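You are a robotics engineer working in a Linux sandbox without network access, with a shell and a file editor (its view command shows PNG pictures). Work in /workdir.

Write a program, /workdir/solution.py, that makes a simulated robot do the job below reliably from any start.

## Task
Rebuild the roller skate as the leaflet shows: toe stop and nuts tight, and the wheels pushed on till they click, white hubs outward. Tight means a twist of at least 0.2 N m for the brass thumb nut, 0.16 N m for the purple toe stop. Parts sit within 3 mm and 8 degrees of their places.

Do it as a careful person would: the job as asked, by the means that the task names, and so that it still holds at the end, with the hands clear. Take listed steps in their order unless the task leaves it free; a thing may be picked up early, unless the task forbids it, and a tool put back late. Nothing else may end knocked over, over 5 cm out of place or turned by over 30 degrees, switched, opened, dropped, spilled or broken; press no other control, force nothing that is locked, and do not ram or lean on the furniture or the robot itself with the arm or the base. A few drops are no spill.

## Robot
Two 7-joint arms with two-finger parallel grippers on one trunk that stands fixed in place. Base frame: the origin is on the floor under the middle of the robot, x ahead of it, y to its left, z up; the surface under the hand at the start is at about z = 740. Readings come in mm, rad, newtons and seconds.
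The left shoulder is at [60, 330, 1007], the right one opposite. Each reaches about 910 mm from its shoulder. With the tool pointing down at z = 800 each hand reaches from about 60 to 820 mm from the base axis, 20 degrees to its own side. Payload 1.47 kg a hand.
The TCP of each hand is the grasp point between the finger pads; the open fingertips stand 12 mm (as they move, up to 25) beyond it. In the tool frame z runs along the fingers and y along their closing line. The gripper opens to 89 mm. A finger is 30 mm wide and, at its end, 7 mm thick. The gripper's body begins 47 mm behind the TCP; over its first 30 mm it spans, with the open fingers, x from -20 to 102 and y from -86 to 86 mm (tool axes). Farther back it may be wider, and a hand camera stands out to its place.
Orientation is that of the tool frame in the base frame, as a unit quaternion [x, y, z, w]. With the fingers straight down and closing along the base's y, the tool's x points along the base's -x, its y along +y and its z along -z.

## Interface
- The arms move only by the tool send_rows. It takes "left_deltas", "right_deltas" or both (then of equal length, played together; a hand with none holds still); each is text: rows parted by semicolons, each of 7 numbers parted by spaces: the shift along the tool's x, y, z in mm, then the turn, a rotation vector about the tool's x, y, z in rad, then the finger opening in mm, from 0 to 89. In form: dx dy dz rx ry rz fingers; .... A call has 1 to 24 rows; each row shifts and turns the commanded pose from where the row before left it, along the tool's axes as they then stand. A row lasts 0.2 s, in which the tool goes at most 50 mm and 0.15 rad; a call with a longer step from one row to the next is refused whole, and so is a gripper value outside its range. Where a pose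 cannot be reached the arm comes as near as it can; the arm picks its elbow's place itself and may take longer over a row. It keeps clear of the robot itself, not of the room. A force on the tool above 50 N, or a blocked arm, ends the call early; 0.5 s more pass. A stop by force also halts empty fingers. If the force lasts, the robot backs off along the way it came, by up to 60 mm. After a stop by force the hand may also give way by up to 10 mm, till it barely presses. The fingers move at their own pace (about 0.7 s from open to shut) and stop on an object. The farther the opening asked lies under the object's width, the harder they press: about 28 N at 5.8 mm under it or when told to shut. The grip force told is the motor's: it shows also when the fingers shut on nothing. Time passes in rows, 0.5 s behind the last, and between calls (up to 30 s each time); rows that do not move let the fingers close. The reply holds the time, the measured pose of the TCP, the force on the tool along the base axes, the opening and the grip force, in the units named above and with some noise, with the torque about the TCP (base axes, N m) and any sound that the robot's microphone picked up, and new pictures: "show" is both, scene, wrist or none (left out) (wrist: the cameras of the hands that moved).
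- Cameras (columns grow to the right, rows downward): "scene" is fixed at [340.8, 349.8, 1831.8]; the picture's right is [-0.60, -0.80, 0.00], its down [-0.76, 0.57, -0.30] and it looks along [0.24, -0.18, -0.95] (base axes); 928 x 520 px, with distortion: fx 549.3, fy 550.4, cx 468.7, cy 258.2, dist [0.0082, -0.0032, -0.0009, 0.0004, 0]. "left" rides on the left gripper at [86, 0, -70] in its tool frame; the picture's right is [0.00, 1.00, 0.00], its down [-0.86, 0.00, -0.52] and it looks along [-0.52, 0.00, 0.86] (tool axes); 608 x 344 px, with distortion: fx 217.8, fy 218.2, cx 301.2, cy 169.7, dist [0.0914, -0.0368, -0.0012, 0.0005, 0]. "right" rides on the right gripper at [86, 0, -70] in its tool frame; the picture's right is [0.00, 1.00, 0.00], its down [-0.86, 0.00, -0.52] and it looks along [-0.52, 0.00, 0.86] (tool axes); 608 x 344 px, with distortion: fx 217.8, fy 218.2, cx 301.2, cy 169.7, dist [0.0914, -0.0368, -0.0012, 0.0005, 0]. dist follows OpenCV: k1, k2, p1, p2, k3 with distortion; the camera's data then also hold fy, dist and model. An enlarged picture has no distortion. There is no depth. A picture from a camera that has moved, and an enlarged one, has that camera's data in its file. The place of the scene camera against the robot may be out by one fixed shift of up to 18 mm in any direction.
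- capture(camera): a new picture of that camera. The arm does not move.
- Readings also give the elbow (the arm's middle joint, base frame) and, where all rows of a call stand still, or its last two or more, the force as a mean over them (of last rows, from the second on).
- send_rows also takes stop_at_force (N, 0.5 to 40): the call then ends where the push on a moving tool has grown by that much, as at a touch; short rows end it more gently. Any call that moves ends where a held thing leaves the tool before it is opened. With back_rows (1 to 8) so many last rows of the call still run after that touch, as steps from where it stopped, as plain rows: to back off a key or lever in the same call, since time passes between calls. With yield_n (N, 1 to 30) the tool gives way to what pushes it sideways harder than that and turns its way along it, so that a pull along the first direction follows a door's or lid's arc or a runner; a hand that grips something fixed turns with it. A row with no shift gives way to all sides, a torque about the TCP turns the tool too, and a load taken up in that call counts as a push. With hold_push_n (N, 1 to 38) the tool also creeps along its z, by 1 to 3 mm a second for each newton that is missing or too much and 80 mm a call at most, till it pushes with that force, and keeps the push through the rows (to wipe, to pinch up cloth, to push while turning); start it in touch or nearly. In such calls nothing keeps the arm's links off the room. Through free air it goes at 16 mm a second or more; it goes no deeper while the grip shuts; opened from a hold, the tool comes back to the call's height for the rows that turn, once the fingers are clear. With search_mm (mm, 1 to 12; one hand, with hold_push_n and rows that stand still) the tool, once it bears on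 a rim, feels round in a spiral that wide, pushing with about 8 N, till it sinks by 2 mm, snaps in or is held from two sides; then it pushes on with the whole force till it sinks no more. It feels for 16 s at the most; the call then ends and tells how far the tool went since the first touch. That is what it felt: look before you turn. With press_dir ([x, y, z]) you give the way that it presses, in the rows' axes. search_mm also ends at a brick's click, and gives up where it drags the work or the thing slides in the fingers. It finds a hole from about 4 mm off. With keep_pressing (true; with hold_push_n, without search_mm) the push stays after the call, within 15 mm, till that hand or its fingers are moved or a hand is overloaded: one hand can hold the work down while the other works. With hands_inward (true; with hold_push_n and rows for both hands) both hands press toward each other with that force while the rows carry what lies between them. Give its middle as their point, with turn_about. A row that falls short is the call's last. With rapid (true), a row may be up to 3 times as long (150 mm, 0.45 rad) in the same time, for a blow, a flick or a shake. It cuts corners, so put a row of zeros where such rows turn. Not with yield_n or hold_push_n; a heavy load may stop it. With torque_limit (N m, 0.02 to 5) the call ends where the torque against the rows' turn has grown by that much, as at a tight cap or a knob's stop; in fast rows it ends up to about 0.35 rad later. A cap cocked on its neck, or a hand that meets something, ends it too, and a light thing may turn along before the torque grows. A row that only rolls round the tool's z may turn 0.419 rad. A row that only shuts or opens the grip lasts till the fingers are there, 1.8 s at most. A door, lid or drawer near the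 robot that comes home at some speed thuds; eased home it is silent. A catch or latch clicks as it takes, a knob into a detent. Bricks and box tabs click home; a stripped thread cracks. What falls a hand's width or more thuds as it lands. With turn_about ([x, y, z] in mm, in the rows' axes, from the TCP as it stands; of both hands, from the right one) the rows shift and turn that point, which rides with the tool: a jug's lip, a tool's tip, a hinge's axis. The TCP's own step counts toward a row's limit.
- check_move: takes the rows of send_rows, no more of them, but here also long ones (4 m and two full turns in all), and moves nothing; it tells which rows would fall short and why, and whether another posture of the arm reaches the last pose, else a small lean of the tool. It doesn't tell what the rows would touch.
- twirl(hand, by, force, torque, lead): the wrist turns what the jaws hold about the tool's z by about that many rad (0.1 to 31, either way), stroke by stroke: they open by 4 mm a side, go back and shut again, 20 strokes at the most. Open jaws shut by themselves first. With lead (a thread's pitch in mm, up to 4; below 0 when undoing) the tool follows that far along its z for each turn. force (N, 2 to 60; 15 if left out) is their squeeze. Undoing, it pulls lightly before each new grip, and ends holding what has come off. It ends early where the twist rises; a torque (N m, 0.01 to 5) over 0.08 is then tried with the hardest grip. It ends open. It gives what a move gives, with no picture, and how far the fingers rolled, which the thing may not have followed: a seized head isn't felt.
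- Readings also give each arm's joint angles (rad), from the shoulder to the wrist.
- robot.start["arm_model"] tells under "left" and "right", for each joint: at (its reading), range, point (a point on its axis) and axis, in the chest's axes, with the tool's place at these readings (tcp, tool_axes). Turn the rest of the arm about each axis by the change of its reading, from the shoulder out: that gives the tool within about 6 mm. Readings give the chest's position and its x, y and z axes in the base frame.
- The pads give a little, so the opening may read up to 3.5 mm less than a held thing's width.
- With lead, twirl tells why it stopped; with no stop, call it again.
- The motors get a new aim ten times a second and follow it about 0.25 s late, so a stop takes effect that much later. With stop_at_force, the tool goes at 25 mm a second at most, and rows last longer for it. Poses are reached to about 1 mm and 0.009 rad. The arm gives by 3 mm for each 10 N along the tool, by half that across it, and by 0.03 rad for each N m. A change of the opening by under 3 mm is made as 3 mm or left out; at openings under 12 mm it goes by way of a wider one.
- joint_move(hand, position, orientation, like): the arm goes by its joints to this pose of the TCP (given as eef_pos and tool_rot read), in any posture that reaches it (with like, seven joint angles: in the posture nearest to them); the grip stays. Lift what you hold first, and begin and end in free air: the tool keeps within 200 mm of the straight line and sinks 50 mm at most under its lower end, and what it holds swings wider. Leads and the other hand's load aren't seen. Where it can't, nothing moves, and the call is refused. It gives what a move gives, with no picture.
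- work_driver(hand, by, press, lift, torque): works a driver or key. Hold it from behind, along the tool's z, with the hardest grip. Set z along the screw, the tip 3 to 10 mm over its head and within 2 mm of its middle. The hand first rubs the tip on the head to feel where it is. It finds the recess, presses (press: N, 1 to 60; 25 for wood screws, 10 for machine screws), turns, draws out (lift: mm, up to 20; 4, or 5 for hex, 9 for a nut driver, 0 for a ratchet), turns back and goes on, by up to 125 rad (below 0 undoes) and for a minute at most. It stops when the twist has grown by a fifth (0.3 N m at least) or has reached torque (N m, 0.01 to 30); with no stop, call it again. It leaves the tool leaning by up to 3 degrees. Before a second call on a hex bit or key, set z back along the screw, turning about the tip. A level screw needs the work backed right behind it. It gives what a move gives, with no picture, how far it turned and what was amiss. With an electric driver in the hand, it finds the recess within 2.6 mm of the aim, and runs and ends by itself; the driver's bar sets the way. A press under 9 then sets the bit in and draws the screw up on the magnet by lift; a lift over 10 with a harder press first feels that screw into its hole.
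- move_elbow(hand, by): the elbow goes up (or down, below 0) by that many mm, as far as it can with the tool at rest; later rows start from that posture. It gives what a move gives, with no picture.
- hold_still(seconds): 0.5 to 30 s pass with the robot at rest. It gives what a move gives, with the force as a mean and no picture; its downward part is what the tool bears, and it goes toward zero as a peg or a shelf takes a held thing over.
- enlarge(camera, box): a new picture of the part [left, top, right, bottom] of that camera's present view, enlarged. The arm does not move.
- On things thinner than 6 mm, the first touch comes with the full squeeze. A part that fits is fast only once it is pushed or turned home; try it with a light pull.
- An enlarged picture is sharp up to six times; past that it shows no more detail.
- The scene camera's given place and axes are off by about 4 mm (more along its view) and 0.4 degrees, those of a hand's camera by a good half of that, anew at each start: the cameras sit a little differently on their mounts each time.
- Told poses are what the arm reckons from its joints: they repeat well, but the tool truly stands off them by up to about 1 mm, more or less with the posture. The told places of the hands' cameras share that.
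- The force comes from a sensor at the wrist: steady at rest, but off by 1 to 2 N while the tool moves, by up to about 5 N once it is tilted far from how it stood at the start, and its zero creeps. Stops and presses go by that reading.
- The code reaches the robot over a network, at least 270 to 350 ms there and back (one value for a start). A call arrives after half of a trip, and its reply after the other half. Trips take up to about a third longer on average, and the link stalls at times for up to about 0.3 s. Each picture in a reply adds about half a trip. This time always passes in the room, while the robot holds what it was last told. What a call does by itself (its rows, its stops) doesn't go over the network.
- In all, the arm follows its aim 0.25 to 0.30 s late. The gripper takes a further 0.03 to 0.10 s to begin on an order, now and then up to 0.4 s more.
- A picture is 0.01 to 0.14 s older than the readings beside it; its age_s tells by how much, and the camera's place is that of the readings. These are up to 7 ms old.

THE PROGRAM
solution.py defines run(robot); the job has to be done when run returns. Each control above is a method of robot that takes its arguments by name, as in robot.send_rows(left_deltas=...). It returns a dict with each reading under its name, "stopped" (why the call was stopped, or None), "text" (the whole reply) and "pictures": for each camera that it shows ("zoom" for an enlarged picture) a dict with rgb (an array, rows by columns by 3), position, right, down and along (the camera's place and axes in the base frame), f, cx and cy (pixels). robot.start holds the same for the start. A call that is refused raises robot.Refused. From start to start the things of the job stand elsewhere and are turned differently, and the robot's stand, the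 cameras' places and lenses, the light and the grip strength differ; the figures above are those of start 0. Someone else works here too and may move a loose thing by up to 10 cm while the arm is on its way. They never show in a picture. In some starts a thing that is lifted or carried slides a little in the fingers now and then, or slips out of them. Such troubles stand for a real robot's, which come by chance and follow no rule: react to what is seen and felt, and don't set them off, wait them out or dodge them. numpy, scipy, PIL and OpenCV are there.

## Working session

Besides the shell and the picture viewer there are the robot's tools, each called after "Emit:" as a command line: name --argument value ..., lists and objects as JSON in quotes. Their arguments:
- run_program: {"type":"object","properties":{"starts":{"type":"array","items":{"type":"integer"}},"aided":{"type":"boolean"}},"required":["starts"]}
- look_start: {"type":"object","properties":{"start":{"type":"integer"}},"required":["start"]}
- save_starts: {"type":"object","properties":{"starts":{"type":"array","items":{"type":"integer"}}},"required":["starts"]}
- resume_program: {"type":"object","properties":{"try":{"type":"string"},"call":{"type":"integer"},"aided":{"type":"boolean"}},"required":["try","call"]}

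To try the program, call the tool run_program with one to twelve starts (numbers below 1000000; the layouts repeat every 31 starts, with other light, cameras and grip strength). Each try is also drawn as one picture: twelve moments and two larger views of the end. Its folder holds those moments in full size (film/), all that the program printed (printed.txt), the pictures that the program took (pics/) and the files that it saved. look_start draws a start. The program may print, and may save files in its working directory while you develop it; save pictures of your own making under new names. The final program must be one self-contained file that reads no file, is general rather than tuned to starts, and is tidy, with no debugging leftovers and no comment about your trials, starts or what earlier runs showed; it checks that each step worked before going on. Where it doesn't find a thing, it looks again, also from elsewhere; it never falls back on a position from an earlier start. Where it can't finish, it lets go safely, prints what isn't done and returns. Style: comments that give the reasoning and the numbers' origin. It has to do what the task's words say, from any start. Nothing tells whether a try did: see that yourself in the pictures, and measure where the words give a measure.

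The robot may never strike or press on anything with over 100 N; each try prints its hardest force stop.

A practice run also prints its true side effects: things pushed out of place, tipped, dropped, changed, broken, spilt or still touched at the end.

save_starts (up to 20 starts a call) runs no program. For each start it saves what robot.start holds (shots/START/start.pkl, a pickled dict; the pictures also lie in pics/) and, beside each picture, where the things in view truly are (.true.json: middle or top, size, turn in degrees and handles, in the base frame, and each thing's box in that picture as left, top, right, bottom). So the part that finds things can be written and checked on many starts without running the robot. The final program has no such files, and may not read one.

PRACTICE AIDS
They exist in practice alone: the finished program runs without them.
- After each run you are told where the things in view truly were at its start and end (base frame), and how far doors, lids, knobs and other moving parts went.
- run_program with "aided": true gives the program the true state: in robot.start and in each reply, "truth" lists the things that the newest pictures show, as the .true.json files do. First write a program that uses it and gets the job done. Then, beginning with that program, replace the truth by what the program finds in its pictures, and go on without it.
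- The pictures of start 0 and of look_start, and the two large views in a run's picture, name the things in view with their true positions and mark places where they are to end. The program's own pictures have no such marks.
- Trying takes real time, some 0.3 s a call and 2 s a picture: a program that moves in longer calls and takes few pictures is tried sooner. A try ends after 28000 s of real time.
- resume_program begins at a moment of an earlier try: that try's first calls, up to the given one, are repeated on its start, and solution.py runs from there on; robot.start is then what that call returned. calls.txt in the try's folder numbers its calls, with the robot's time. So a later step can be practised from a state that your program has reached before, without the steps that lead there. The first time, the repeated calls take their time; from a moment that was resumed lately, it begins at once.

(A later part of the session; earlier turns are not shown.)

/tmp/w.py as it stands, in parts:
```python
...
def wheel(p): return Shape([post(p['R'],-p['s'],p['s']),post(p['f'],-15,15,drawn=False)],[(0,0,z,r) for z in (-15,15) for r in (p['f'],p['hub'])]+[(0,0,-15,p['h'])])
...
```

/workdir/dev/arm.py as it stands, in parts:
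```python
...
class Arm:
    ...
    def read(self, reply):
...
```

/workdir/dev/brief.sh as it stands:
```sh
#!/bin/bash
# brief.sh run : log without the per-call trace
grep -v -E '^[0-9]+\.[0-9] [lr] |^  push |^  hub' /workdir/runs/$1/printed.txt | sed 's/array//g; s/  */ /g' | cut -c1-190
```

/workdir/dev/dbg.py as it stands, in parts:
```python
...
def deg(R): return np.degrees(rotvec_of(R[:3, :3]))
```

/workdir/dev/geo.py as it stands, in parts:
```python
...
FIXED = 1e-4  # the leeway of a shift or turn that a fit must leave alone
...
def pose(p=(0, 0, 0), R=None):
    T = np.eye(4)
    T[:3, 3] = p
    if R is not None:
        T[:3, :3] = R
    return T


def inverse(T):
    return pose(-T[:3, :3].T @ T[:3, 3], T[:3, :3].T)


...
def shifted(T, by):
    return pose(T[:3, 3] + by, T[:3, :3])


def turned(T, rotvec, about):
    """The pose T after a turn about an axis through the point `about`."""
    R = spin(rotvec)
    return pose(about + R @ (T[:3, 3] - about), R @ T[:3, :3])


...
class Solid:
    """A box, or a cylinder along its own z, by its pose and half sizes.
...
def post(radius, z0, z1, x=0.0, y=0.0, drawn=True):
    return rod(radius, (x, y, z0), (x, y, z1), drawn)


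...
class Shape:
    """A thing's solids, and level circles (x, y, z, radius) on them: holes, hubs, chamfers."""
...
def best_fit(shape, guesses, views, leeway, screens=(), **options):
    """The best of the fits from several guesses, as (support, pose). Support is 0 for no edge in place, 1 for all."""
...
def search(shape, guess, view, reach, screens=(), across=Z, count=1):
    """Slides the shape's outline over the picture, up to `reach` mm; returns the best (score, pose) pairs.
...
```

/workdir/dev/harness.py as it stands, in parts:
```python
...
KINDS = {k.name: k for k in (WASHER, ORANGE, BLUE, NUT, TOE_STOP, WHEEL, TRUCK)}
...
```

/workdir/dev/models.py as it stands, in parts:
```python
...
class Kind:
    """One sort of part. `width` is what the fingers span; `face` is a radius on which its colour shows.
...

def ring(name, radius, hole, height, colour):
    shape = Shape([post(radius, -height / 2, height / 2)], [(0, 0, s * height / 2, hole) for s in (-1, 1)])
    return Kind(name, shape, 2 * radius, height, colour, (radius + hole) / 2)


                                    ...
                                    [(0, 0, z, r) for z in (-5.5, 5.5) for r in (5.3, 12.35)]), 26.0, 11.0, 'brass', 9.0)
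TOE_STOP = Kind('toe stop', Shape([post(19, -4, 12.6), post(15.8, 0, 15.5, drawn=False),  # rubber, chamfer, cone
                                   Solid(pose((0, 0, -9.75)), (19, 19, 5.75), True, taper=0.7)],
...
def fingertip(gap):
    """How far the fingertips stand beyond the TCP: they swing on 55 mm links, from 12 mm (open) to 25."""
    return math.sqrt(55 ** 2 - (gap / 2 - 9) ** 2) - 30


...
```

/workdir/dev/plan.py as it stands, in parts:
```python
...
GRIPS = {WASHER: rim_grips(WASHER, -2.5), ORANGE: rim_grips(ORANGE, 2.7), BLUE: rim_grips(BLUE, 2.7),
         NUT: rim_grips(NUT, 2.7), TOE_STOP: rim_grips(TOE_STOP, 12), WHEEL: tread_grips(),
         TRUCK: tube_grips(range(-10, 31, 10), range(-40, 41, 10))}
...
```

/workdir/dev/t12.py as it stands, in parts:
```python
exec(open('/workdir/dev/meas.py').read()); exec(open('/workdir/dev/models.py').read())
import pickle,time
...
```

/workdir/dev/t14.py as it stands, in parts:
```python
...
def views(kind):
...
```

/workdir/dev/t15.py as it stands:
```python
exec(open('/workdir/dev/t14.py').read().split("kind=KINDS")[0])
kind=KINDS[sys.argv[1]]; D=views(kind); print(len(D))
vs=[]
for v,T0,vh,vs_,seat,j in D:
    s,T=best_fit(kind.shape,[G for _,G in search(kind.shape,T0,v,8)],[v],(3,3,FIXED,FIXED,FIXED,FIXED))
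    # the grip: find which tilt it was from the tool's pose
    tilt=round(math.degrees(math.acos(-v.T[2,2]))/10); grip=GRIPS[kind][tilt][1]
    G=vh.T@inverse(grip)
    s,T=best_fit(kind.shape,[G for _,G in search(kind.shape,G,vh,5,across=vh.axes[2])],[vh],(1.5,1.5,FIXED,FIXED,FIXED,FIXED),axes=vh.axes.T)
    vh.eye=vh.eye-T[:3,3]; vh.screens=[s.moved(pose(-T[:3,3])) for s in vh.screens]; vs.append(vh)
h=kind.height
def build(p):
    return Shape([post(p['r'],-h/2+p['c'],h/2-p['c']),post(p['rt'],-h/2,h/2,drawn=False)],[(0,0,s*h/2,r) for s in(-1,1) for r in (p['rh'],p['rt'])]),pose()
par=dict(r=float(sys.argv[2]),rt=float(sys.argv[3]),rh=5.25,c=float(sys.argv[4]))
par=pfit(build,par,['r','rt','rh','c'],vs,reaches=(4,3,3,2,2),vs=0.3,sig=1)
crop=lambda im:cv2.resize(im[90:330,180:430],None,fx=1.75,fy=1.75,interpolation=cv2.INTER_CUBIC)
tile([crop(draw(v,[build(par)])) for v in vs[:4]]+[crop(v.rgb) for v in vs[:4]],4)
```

View /tmp/a.png

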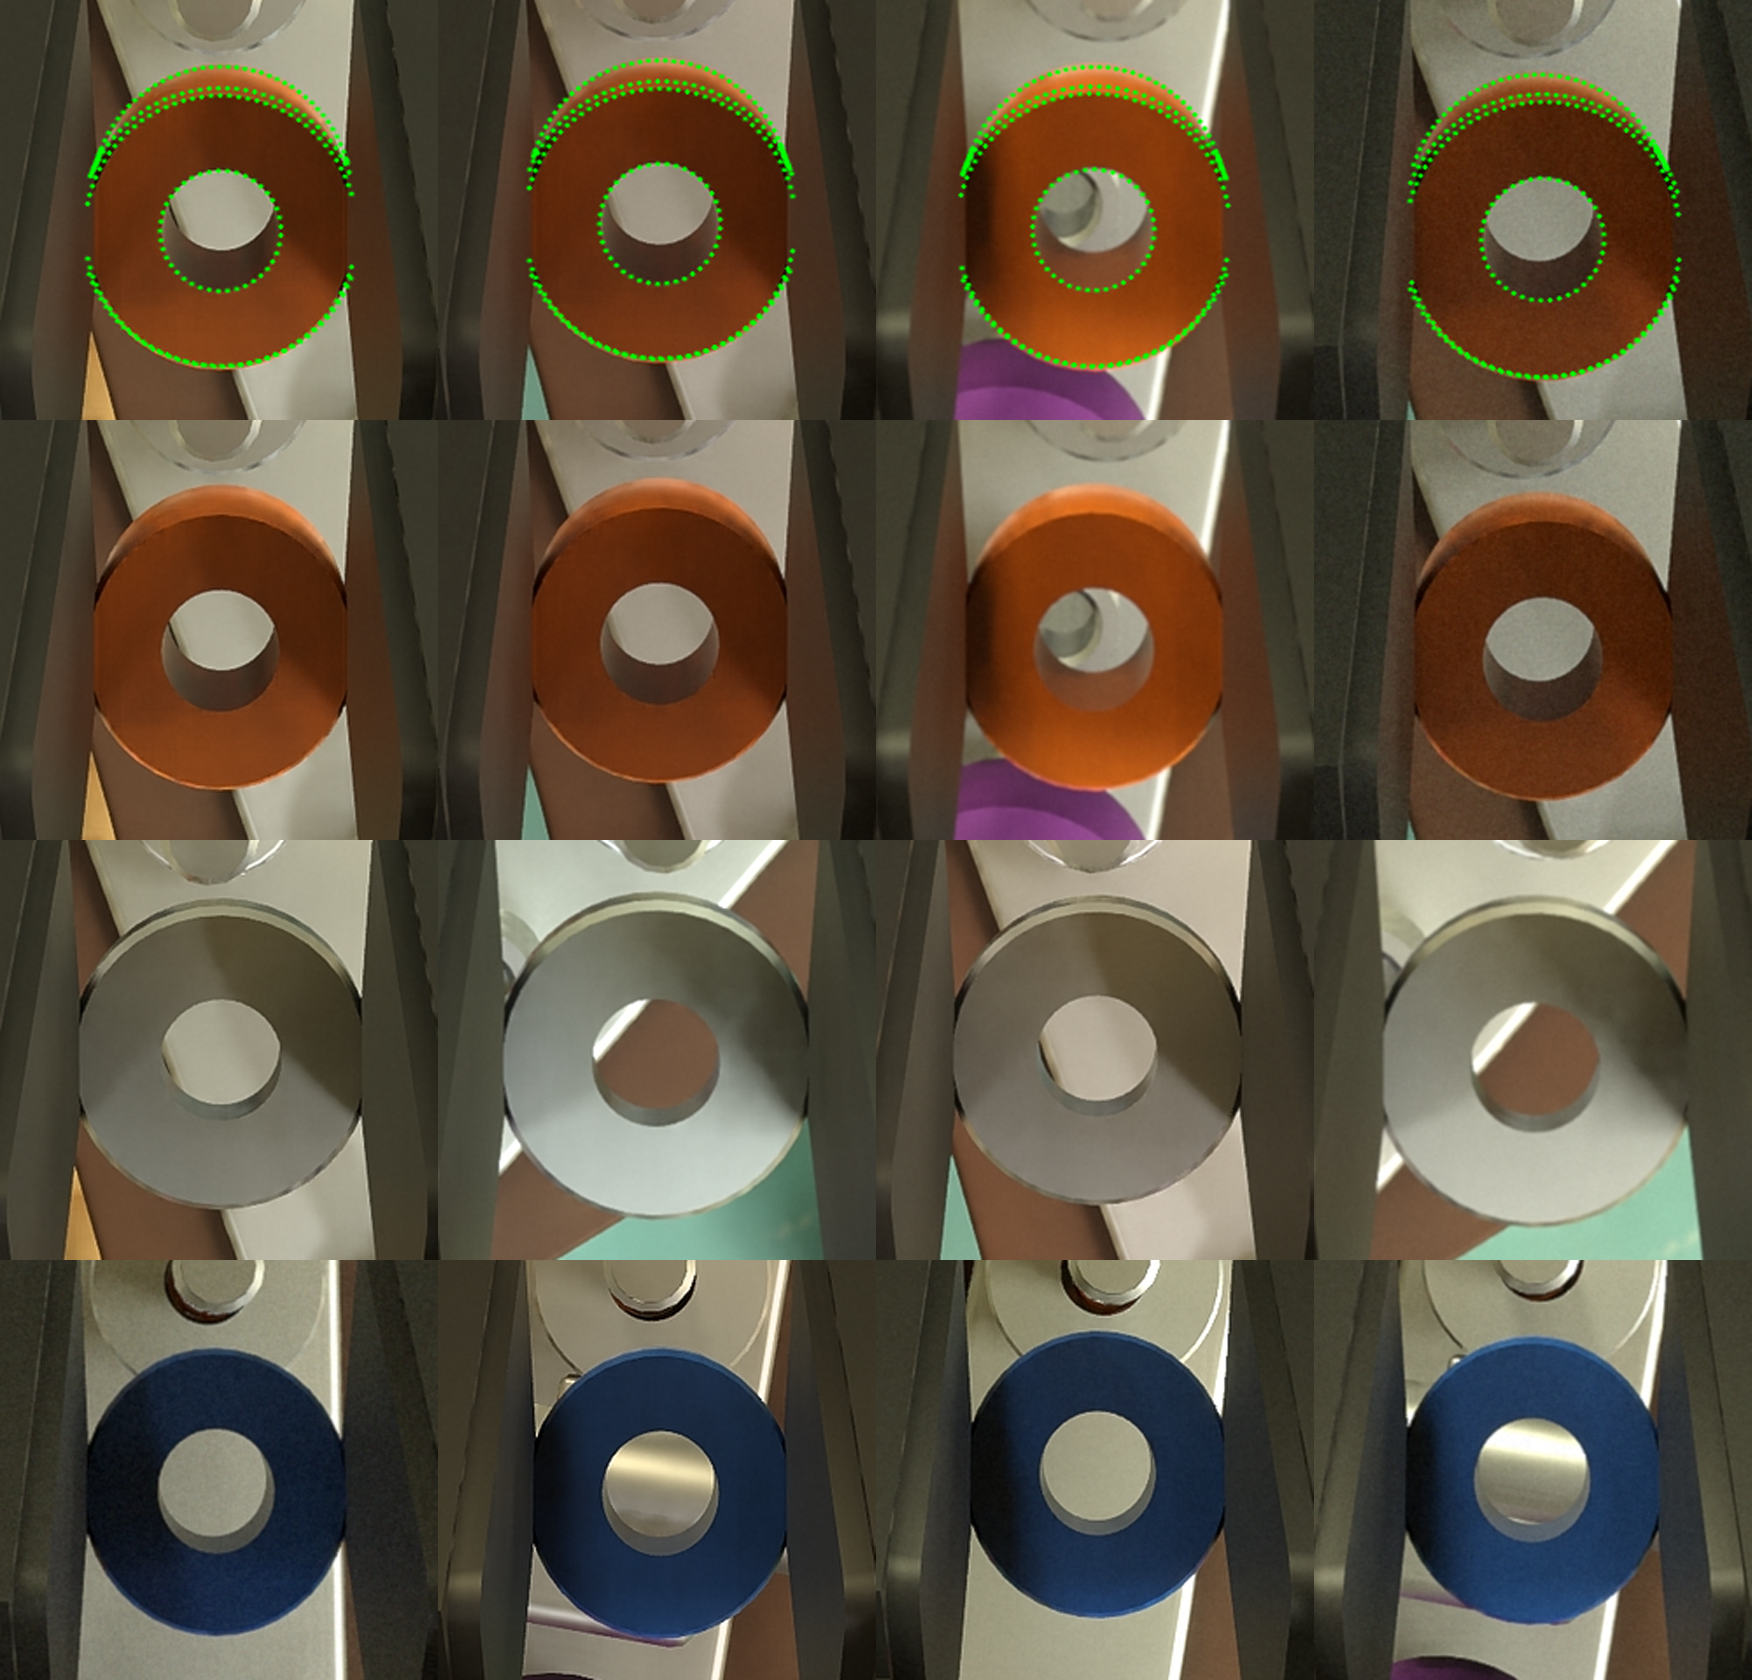

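```bash
cd /workdir/dev; python3 - <<'E'
s=open('models.py').read()
a=s.index("def ring(name"); b=s.index("TOE_STOP = Kind")
s=s[:a]+'''def ring(name, radius, flat, height, colour):
    """A barrel with a hole, chamfered down to flat faces of radius `flat`."""
    end, chamfer = height / 2, radius - flat
    shape = Shape([post(radius, chamfer - end, end - chamfer), post(flat, -end, end, drawn=False)],
                  [(0, 0, z, r) for z in (-end, end) for r in (5.3, flat)])
    return Kind(name, shape, 2 * radius, height, colour, 9.0)


# Round parts have their origin in the middle and z along the hole: up on the skate, or outward for a wheel.
WASHER = ring('steel washer', 13.4, 12.7, 5.0, 'steel')
ORANGE = ring('orange cushion', 12.4, 11.75, 12.0, 'orange')
BLUE = ring('blue cushion', 12.4, 11.75, 11.0, 'blue')
NUT = ring('brass thumb nut', 13.3, 12.35, 11.0, 'brass')
'''+s[b:]
open('models.py','w').write(s)
E
cat > t16.py <<'E'
exec(open('/workdir/dev/t14.py').read().split("kind=KINDS")[0])
for name in sys.argv[1:]:
  kind=KINDS[name]; D=views(kind); print(name,len(D))
  for v,T0,view,vs_,seat,j in D:
    tilt=round(math.degrees(math.acos(-v.T[2,2]))/10); grip=GRIPS[kind][tilt][1]
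    guess=view.T@inverse(grip); _,closing,along=view.T[:3,:3].T
    guesses = [guess] + [T for _, T in search(kind.shape, guess, view, 8, across=view.axes[2])]
    score, T = best_fit(kind.shape, guesses, [view], (1.5, 1.5, 0.15, 0.004, 0.004, 0.004), axes=view.axes.T)
    pads = view.T[:3, 3] + (fingertip(kind.width) - 8) * along
    guesses += [G for tilt in (-0.2, -0.1, 0, 0.1, 0.2) for sag in (0, 6) for _, G in search(
            kind.shape, shifted(turned(guess, tilt * closing, pads), -sag * Z), view, 10, across=view.axes[2])]
    slid = best_fit(kind.shape, guesses, [view], (4, 0.5, 4, 0.03, 0.15, 0.03), axes=view.T[:3, :3], reach=14)
    s,P=best_fit(kind.shape,[G for _,G in search(kind.shape,T0,v,8)],[v],(3,3,1.5,FIXED,FIXED,FIXED))
    print('  held', round(score, 2), (inverse(guess) @ T)[:3, 3], 'slid', round(slid[0], 2), (inverse(guess) @ slid[1])[:3, 3], deg(inverse(guess) @ slid[1]),'pick',round(s,2),round(P[2,3]-T0[2,3],1))
E
python3 t16.py "steel washer" "orange cushion" "blue cushion" "brass thumb nut"
```

```text
steel washer 12
  held 0.8 [ 1.05  0.11 -0.16] slid 0.82 [ 0.86  0.12 -0.81] [ 0.41  0.83 -0.02] pick 0.75 0.6
  held 0.82 [ 0.65  0.04 -0.03] slid 0.83 [ 0.61  0.04 -0.16] [-0.34  0.32  0.02] pick 0.86 1.0
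  held 0.8 [1.33 0.01 0.15] slid 0.83 [1.41 0.   0.51] [-0.4   0.72 -0.01] pick 0.77 1.4
  held 0.78 [-0.04  0.06 -0.01] slid 0.78 [-0.12  0.07 -0.25] [-0.07  0.83  0.  ] pick 0.83 2.0
  held 0.72 [-0.16  0.02 -0.13] slid 0.74 [-0.29 -0.   -0.65] [ 0.03  0.09 -0.  ] pick 0.66 1.2
  held 0.84 [-0.77  0.06  0.14] slid 0.85 [-0.73  0.06  0.3 ] [-0.2   0.54  0.01] pick 0.9 1.1
  held 0.79 [-0.57  0.01  0.02] slid 0.79 [-0.56  0.02  0.07] [ 0.07 -0.15 -0.01] pick 0.66 1.5
  held 0.79 [-1.88 -0.   -0.22] slid 0.79 [-1.86 -0.02 -0.02] [-0.6   0.28 -0.02] pick 0.91 1.9
  held 0.76 [ 1.08  0.03 -0.18] slid 0.79 [ 0.89  0.01 -0.88] [-0.2   0.44  0.02] pick 0.77 0.5
  held 0.77 [ 1.12  0.06 -0.18] slid 0.79 [ 0.94  0.04 -0.87] [-0.22  0.86 -0.01] pick 0.78 0.5
  held 0.78 [ 1.21  0.07 -0.21] slid 0.8 [ 1.03  0.05 -0.93] [-0.24  0.36 -0.01] pick 0.83 0.6
  held 0.75 [ 0.03  0.04 -0.01] slid 0.76 [ 0.03  0.04 -0.02] [-0.26 -0.08 -0.02] pick 0.86 1.4
orange cushion 7
  held 0.58 [ 0.25  0.03 -0.08] slid 0.71 [-1.1   0.12 -2.94] [ 0.06  5.92 -0.  ] pick 0.71 0.2
  held 0.62 [ 0.77 -0.04 -0.03] slid 0.72 [-0.26 -0.04 -2.02] [0.01 5.44 0.02] pick 0.71 1.2
  held 0.56 [ 0.64  0.1  -0.03] slid 0.67 [-0.36  0.04 -2.05] [ 0.06  5.07 -0.  ] pick 0.67 2.3
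  held 0.54 [-0.32  0.03 -0.05] slid 0.65 [-1.4  -0.17 -2.08] [-1.1   5.64  0.05] pick 0.65 1.2
  held 0.55 [-0.95  0.12 -0.05] slid 0.64 [-2.29  0.12 -3.3 ] [ 0.47  4.8  -0.04] pick 0.73 1.7
  held 0.56 [ 1.36  0.07 -0.09] slid 0.67 [ 0.14  0.03 -2.89] [-0.23  5.7   0.02] pick 0.7 1.0
  held 0.48 [ 0.47  0.14 -0.09] slid 0.61 [-0.97  0.12 -3.58] [ 0.9   5.09 -0.04] pick 0.69 1.7
blue cushion 4
  held 0.58 [-0.24 -0.12 -0.1 ] slid 0.62 [-0.28 -0.18 -1.26] [-1.12  0.27  0.11] pick 0.58 0.1
  held 0.62 [-0.43  0.17 -0.1 ] slid 0.67 [-0.47  0.11 -0.78] [-0.15  1.18  0.  ] pick 0.71 1.5
  held 0.54 [0.85 0.05 0.07] slid 0.62 [ 0.76  0.03 -1.48] [-0.84 -0.16  0.06] pick 0.59 0.6
  held 0.55 [ 0.31  0.17 -0.01] slid 0.62 [ 0.25  0.19 -1.05] [ 0.23  1.   -0.03] pick 0.65 0.8
brass thumb nut 4
  held 0.56 [-0.63  0.05 -0.13] slid 0.58 [-0.66  0.08 -0.74] [ 0.66 -0.09  0.  ] pick 0.49 1.5
  held 0.62 [-1.24  0.08 -0.08] slid 0.69 [-1.24 -0.01  0.58] [-0.88  1.05 -0.06] pick 0.68 1.2
  held 0.56 [0.72 0.04 0.13] slid 0.57 [0.67 0.02 0.11] [-0.14  0.76  0.01] pick 0.51 0.6
  held 0.63 [-0.22  0.06 -0.07] slid 0.63 [ 0.23  0.06 -0.08] [-0.16 -5.52 -0.  ] pick 0.56 0.1
```

```bash
cd /workdir/dev; python3 - <<'E'
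s=open('t15.py').read()
s=s.replace("Shape([post(p['r'],-h/2+p['c'],h/2-p['c']),post(p['rt'],-h/2,h/2,drawn=False)],[(0,0,s*h/2,r) for s in(-1,1) for r in (p['rh'],p['rt'])])","Shape([post(p['r'],p['c']-.2,p['c']+.2,drawn=False),post(p['rt'],-h/2,h/2,drawn=False)],[(0,0,s*h/2,r) for s in(-1,1) for r in (p['rh'],p['rt'])]+[(0,0,p['c'],p['r'])])")
s=s.replace("vs=0.3,sig=1","vs=0.5,sig=2")
open('t17.py','w').write(s)
E
python3 t17.py "blue cushion" 12.5 11.8 0;  python3 t17.py "orange cushion" 12.5 11.7 -2; ls ../runs/022_start3/*seated* ../runs/022_start3/*wheel*
```

```text
4
r=12.28(±0.05) rt=11.98(±0.03) rh=5.24(±0.03) c=-1.56(±1.10)
view shifts [[-0.07, -0.08, -0.15], [-0.05, 0.11, 0.03], [-0.03, 0.08, -0.06], [-0.03, 0.12, 0.2]] support 0.7447844675478785
7
r=12.09(±0.04) rt=11.80(±0.02) rh=5.25(±0.02) c=-6.61(±0.31)
view shifts [[0.04, -0.0, 0.13], [-0.09, 0.02, -0.29], [-0.07, 0.06, -0.2], [0.02, 0.03, -0.03], [-0.0, 0.03, -0.05], [0.02, 0.02, 0.14], [0.02, 0.12, 0.27]] support 0.5984109827534232
../runs/022_start3/f012_seated_toe_stop.jpg
../runs/022_start3/f015_seated_lower_rear_steel_washer.jpg
../runs/022_start3/f018_seated_lower_front_steel_washer.jpg
../runs/022_start3/f021_seated_rear_orange_cushion.jpg
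../runs/022_start3/f024_seated_front_orange_cushion.jpg
../runs/022_start3/f027_seated_rear_truck.jpg
../runs/022_start3/f030_seated_front_truck.jpg
../runs/022_start3/f033_seated_rear_blue_cushion.jpg
../runs/022_start3/f036_seated_front_blue_cushion.jpg
../runs/022_start3/f039_seated_upper_rear_steel_washer.jpg
../runs/022_start3/f042_seated_upper_front_steel_washer.jpg
../runs/022_start3/f045_seated_rear_brass_thumb_nut.jpg
../runs/022_start3/f048_seated_front_brass_thumb_nut.jpg
../runs/022_start3/f049_pick_wheel.jpg
../runs/022_start3/f050_sight_rear_left_wheel.jpg
../runs/022_start3/f051_seated_rear_left_wheel.jpg
../runs/022_start3/f051_seated_rear_left_wheel.jpg
../runs/022_start3/f052_pick_wheel.jpg
../runs/022_start3/f053_sight_rear_right_wheel.jpg
../runs/022_start3/f054_seated_rear_right_wheel.jpg
../runs/022_start3/f054_seated_rear_right_wheel.jpg
../runs/022_start3/f055_pick_wheel.jpg
../runs/022_start3/f056_sight_front_right_wheel.jpg
../runs/022_start3/f057_seated_front_right_wheel.jpg
../runs/022_start3/f057_seated_front_right_wheel.jpg
../runs/022_start3/f058_pick_wheel.jpg
../runs/022_start3/f059_sight_front_left_wheel.jpg
../runs/022_start3/f060_seated_front_left_wheel.jpg
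../runs/022_start3/f060_seated_front_left_wheel.jpg
```

View /tmp/a.png

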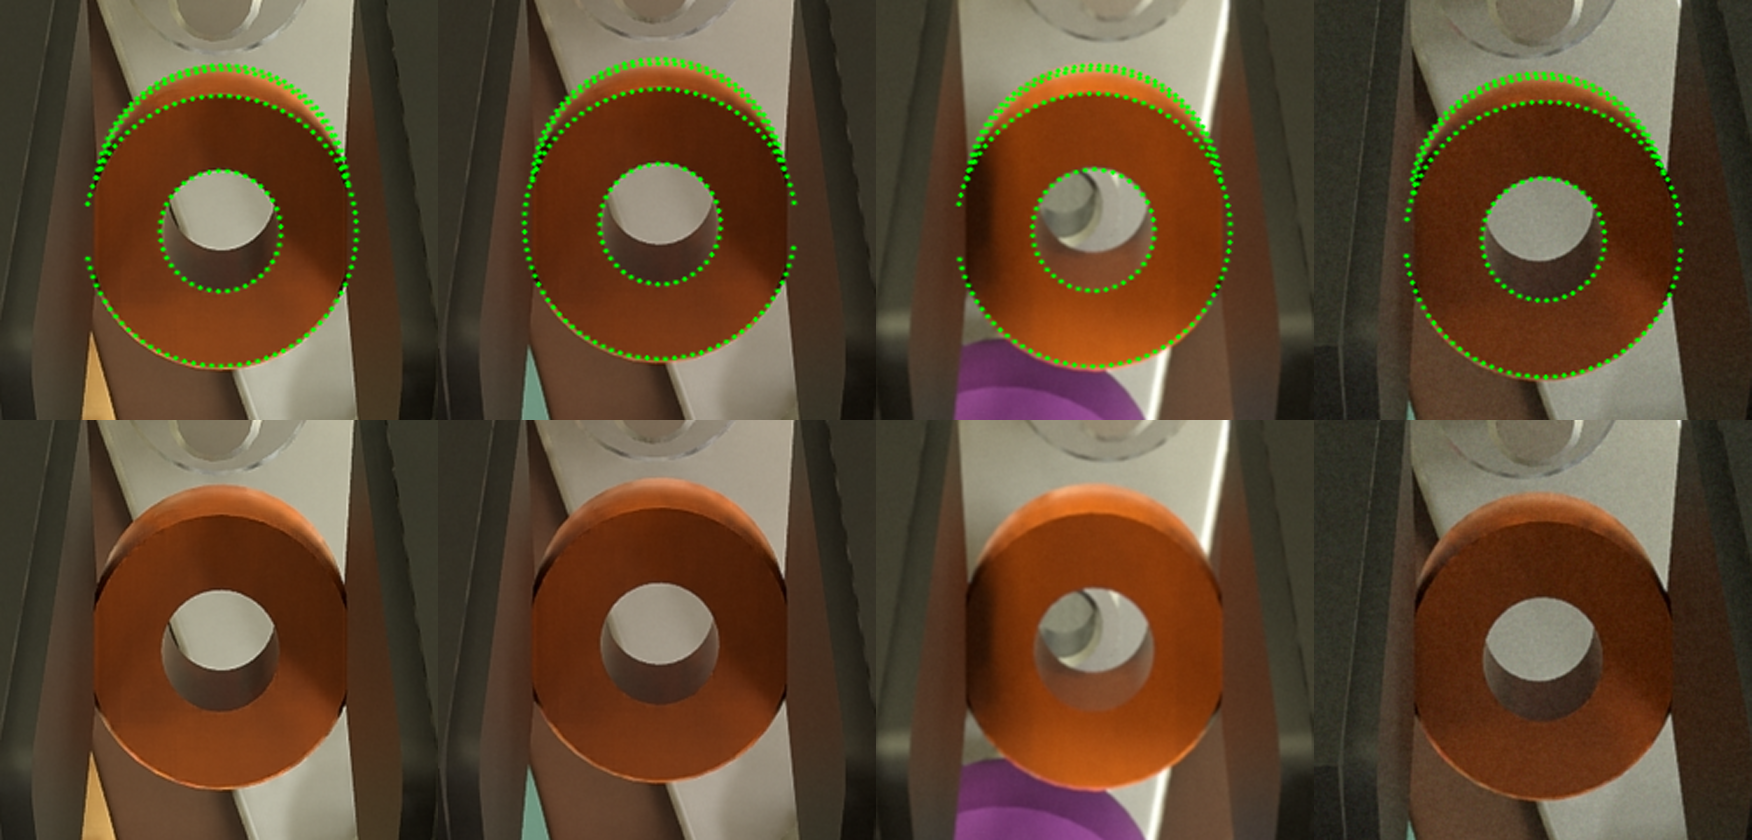

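```bash
cd /workdir/dev; cat > t18.py <<'E'
exec(open('/workdir/dev/t14.py').read().split("kind=KINDS")[0])
for name in ('orange cushion','blue cushion'):
  kind=KINDS[name]; D=views(kind); h=kind.height/2
  holes=[(0,0,z,5.25) for z in (-h,h)]
  variants={'taper':Shape([Solid(pose(),(11.85,11.85,h),True,True,-0.4/(2*h))],holes),
   'plain11.9':Shape([post(11.9,-h,h)],holes),'plain12':Shape([post(12,-h,h)],holes),
   'ch12.25':Shape([post(12.25,.6-h,h-.6),post(11.8,-h,h,drawn=False)],holes+[(0,0,z,11.8) for z in(-h,h)]),
   'ch12.2':Shape([post(12.2,.3-h,h-.3),post(11.85,-h,h,drawn=False)],holes+[(0,0,z,11.85) for z in(-h,h)])}
  for vn,shape in variants.items():
   res=[]
   for v,T0,view,vs_,seat,j in D:
    tilt=round(math.degrees(math.acos(-v.T[2,2]))/10); grip=GRIPS[kind][tilt][1]
    guess=view.T@inverse(grip); _,closing,along=view.T[:3,:3].T
    guesses = [guess] + [T for _, T in search(shape, guess, view, 8, across=view.axes[2])]
    score, T = best_fit(shape, guesses, [view], (1.5, 1.5, 0.15, 0.004, 0.004, 0.004), axes=view.axes.T)
    pads = view.T[:3, 3] + (fingertip(kind.width) - 8) * along
    guesses += [G for tilt in (-0.2, -0.1, 0, 0.1, 0.2) for sag in (0, 6) for _, G in search(
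            shape, shifted(turned(guess, tilt * closing, pads), -sag * Z), view, 10, across=view.axes[2])]
    slid = best_fit(shape, guesses, [view], (4, 0.5, 4, 0.03, 0.15, 0.03), axes=view.T[:3, :3], reach=14)
    s,P=best_fit(shape,[G for _,G in search(shape,T0,v,8)],[v],(3,3,1.5,FIXED,FIXED,FIXED))
    res.append([score,slid[0]-score,(inverse(T)@slid[1])[0,3],(inverse(T)@slid[1])[2,3],deg(inverse(guess) @ slid[1])[1],s,P[2,3]-T0[2,3]])
   print(name,vn,np.mean(res,0),'max gain',np.max(res,0)[1].round(2))
E
python3 t18.py
```

```text
orange cushion taper [ 0.7   0.09 -1.73 -3.01  9.17  0.77  2.98] max gain 0.16
orange cushion plain11.9 [ 0.71  0.06 -0.41 -0.88  0.87  0.75  1.86] max gain 0.12
orange cushion plain12 [ 0.69  0.08 -0.7  -1.78  0.97  0.76  0.75] max gain 0.16
orange cushion ch12.25 [ 0.6   0.09 -0.99 -2.05  4.36  0.74  2.42] max gain 0.12
orange cushion ch12.2 [ 0.6   0.09 -1.01 -2.25  3.64  0.76  2.63] max gain 0.13
blue cushion taper [0.73 0.07 0.04 1.19 0.65 0.76 5.14] max gain 0.11
blue cushion plain11.9 [ 0.69  0.1   0.17  1.15 -1.58  0.77  4.47] max gain 0.12
blue cushion plain12 [ 0.75  0.06  0.07  0.35 -1.48  0.79  3.15] max gain 0.07
blue cushion ch12.25 [0.67 0.03 0.01 0.17 0.39 0.7  2.83] max gain 0.05
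blue cushion ch12.2 [0.7  0.02 0.01 0.13 0.08 0.71 3.06] max gain 0.03
```

```bash
cd /workdir/dev; for r in 019_start0 020_start0 021_start1 021_start2 022_start1 022_start2 022_start3 022_start4; do ./brief.sh $r | grep -E "^== |held|pressed|felt" | awk '/^==/{n=$2" "$3" "$4" "$5} /held/{print n, $0} /felt|pressed/{print "      ",$1,$2}' | grep -A2 -E "wheel|truck|toe" | grep -v '^--'; done | cut -c1-170 | head -120
```

```text
rear right wheel: right  held 0.66 [ 0.03 -0.2 0.46] [ 0.03 -0.03 0. ] slid 0.67 [-0.38 -0.21 0.6 ] [ 0.23 -0.25 0. ]
       felt [-0.39
front right wheel: right  held 0.72 [ 0.04 -0.26 0.2 ] [ 0.06 -0.01 0. ] slid 0.73 [-0.1 -0.27 0.3 ] [ 0.33 -0.11 0. ]
       felt [
front left wheel: left  held = self.take(part, plan)
front right wheel: right  held 0.7 [ 0.06 -0.09 0.27] [0.06 0.01 0. ] slid 0.7 [-0.12 -0.14 0.4 ] [ 0.43 -0.05 0. ]
       felt [
front left wheel: left  held 0.63 [-0.15 0.01 -0.08] [ 0. -0.07 -0. ] slid 0.68 [-1.2 0.1 0.55] [-0.26 -0.87 -0.01]
       felt [-0.31
toe stop: left cost  held 0.74 [-0.3 0.73 0. ] [-0.01 -0.01 0. ] slid 0.76 [-0.07 0.72 0.3 ] [-0.05 -1.03 0. ]
       felt 5.82
lower rear steel washer:  held 0.76 [ 0.53 0.09 -0.03] [0.01 0.08 0. ] slid 0.81 [ 0.37 0.1 -0.53] [ 0.12 1.83 -0.01]
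toe stop: left cost  held 0.73 [ 1.15 -0. 0.37] [-0.01 -0. -0. ] slid 0.73 [ 1.16 -0.06 0.28] [-0.3 -0.04 -0.01]
       felt 5.59
lower rear steel washer:  held 0.78 [ 1.1 -0.04 0.06] [-0.02 0.11 0. ] slid 0.81 [ 1.12 -0.04 0.23] [-0.44 1.56 0.02]
rear truck: left cost  held 0.75 [ 0.23 -0.78 0.18] [-0.08 -0.03 0.27] slid 0.78 [-0.08 -0.84 1.04] [0.19 0.44 0.49]
       pressed -0.63
front truck: right cost  held 0.37 [0.22 0.45 0.04] [0.01 0.01 0.08] slid 0.45 [ 1.21 -1.47 7.62] [-12.98 2.39 2.66]
       pressed 32.16
       felt 15.82
front truck: right cost  held 0.51 [-0.84 -0.22 0.04] [0.01 0.09 0.21] slid 0.63 [-1.11 -0.71 0.74] [-3.88 2.71 0.38]
       pressed 32.73
       felt 22.64
front truck: right cost  held 0.29 [-0.2 3.05 1.67] [-0.01 0. 0.06] slid 0.41 [-0.16 -0.11 9.41] [-0.33 2.37 0.29]
       pressed 27.57
       felt 3.66
toe stop: left cost  held 0.66 [-0.34 0.18 0. ] [-0.01 -0.02 0. ] slid 0.69 [0.08 0.15 0.46] [-0.26 -2.09 0.02]
       felt 4.0
lower rear steel washer:  held 0.73 [-0.59 -0.12 0.03] [-0.01 0.08 -0. ] slid 0.74 [-0.65 -0.13 -0.1 ] [-0.21 1.42 0.01]
rear truck: left cost  held 0.7 [-0.39 0.04 -0.12] [ 0.04 0. -0.14] slid 0.71 [-0.47 0.05 0.11] [ 0.08 0.4 -0.21]
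       pressed -0.67
front truck: right cost  held 0.79 [-0.29 1.19 0.09] [ 0.02 -0.05 0.15] slid 0.8 [-0.03 1.2 0.46] [-0.07 -0.78 0.25]
       pressed -0.5
rear blue cushion: left  held 0.78 [-0.6 0.28 -0.15] [-0.08 0.03 -0. ] slid 0.83 [-0.66 0.22 -1.11] [-1.16 -0.75 0.04]
rear left wheel: left  held 0.69 [-0.15 -0.04 -0.27] [ 0. -0.01 -0. ] slid 0.7 [-0.56 -0.08 0.01] [ 0.04 -0.17 0. ]
       pressed 0.56
rear right wheel: right  held 0.76 [-0.04 0.31 0.03] [ 0.03 -0.09 0. ] slid 0.78 [-0.83 0.24 0.27] [ 0.2 -0.53 0. ]
       pressed 21.53
       felt 0.21
front right wheel: right  held 0.74 [-0.1 0.29 -0.36] [-0.01 -0.17 0. ] slid 0.76 [-0.19 0.2 -0.4 ] [ 0.1 -0.74 0. ]
       pressed 26.62
       felt 0.38
front left wheel: left  held 0.7 [-0.18 0.3 -0.46] [-0. -0.08 -0. ] slid 0.7 [-0.45 0.25 -0.32] [ 0.09 -0.51 0. ]
       pressed 0.76
toe stop: right cost  held 0.64 [0.08 0.08 0.17] [-0.02 0.01 0. ] slid 0.71 [0.41 0.03 0.89] [-0.23 -1.29 0. ]
       felt 4.48
lower rear steel washer:  held 0.7 [ 0.94 -0.24 -0.04] [-0.01 0.03 0. ] slid 0.71 [ 0.84 -0.26 -0.43] [-0.49 1.11 0.01]
rear truck: left cost  held 0.66 [ 0.58 -1.16 0.09] [-0.1 -0.01 0.35] slid 0.81 [ 1.17 -1.11 -1.73] [ 1.6 -1.05 1.13]
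       pressed 0.12
front truck: left cost  held 0.69 [ 0.17 -0.54 -0.36] [0.09 0.1 0.01] slid 0.74 [-0.46 -0.16 -0.79] [ 1.61 1.43 -0.54]
       pressed 1.52
rear blue cushion: left  held 0.79 [0.98 0.1 0.1 ] [-0.01 -0.06 0. ] slid 0.85 [ 0.96 0.07 -0.73] [-0.41 -0.88 -0.01]
rear left wheel: left  held 0.54 [ 0.01 -0.13 -1.17] [ 0.01 0.11 -0. ] slid 0.6 [-1.28 -0.14 -1.07] [-0.05 0.94 0. ]
       pressed 0.53
rear right wheel: right  held 0.43 [-0.24 -0.24 -0.66] [-0.02 -0.08 -0. ] slid 0.72 [-6.02 -0.23 2.05] [-0.14 -4.06 -0.01]
       pressed 0.71
front right wheel: right  held 0.68 [-0.21 -0.07 -0.27] [0.02 0.05 0. ] slid 0.72 [-1.16 -0.13 0.37] [ 0.2 -0.18 0. ]
       pressed 0.73
front left wheel: left  held 0.48 [ 0.03 0.34 -0.45] [-0.07 -0.12 -0. ] slid 0.76 [ 2.55 0.11 -2.16] [-0.12 0.05 -0. ]
       pressed 0.06
```

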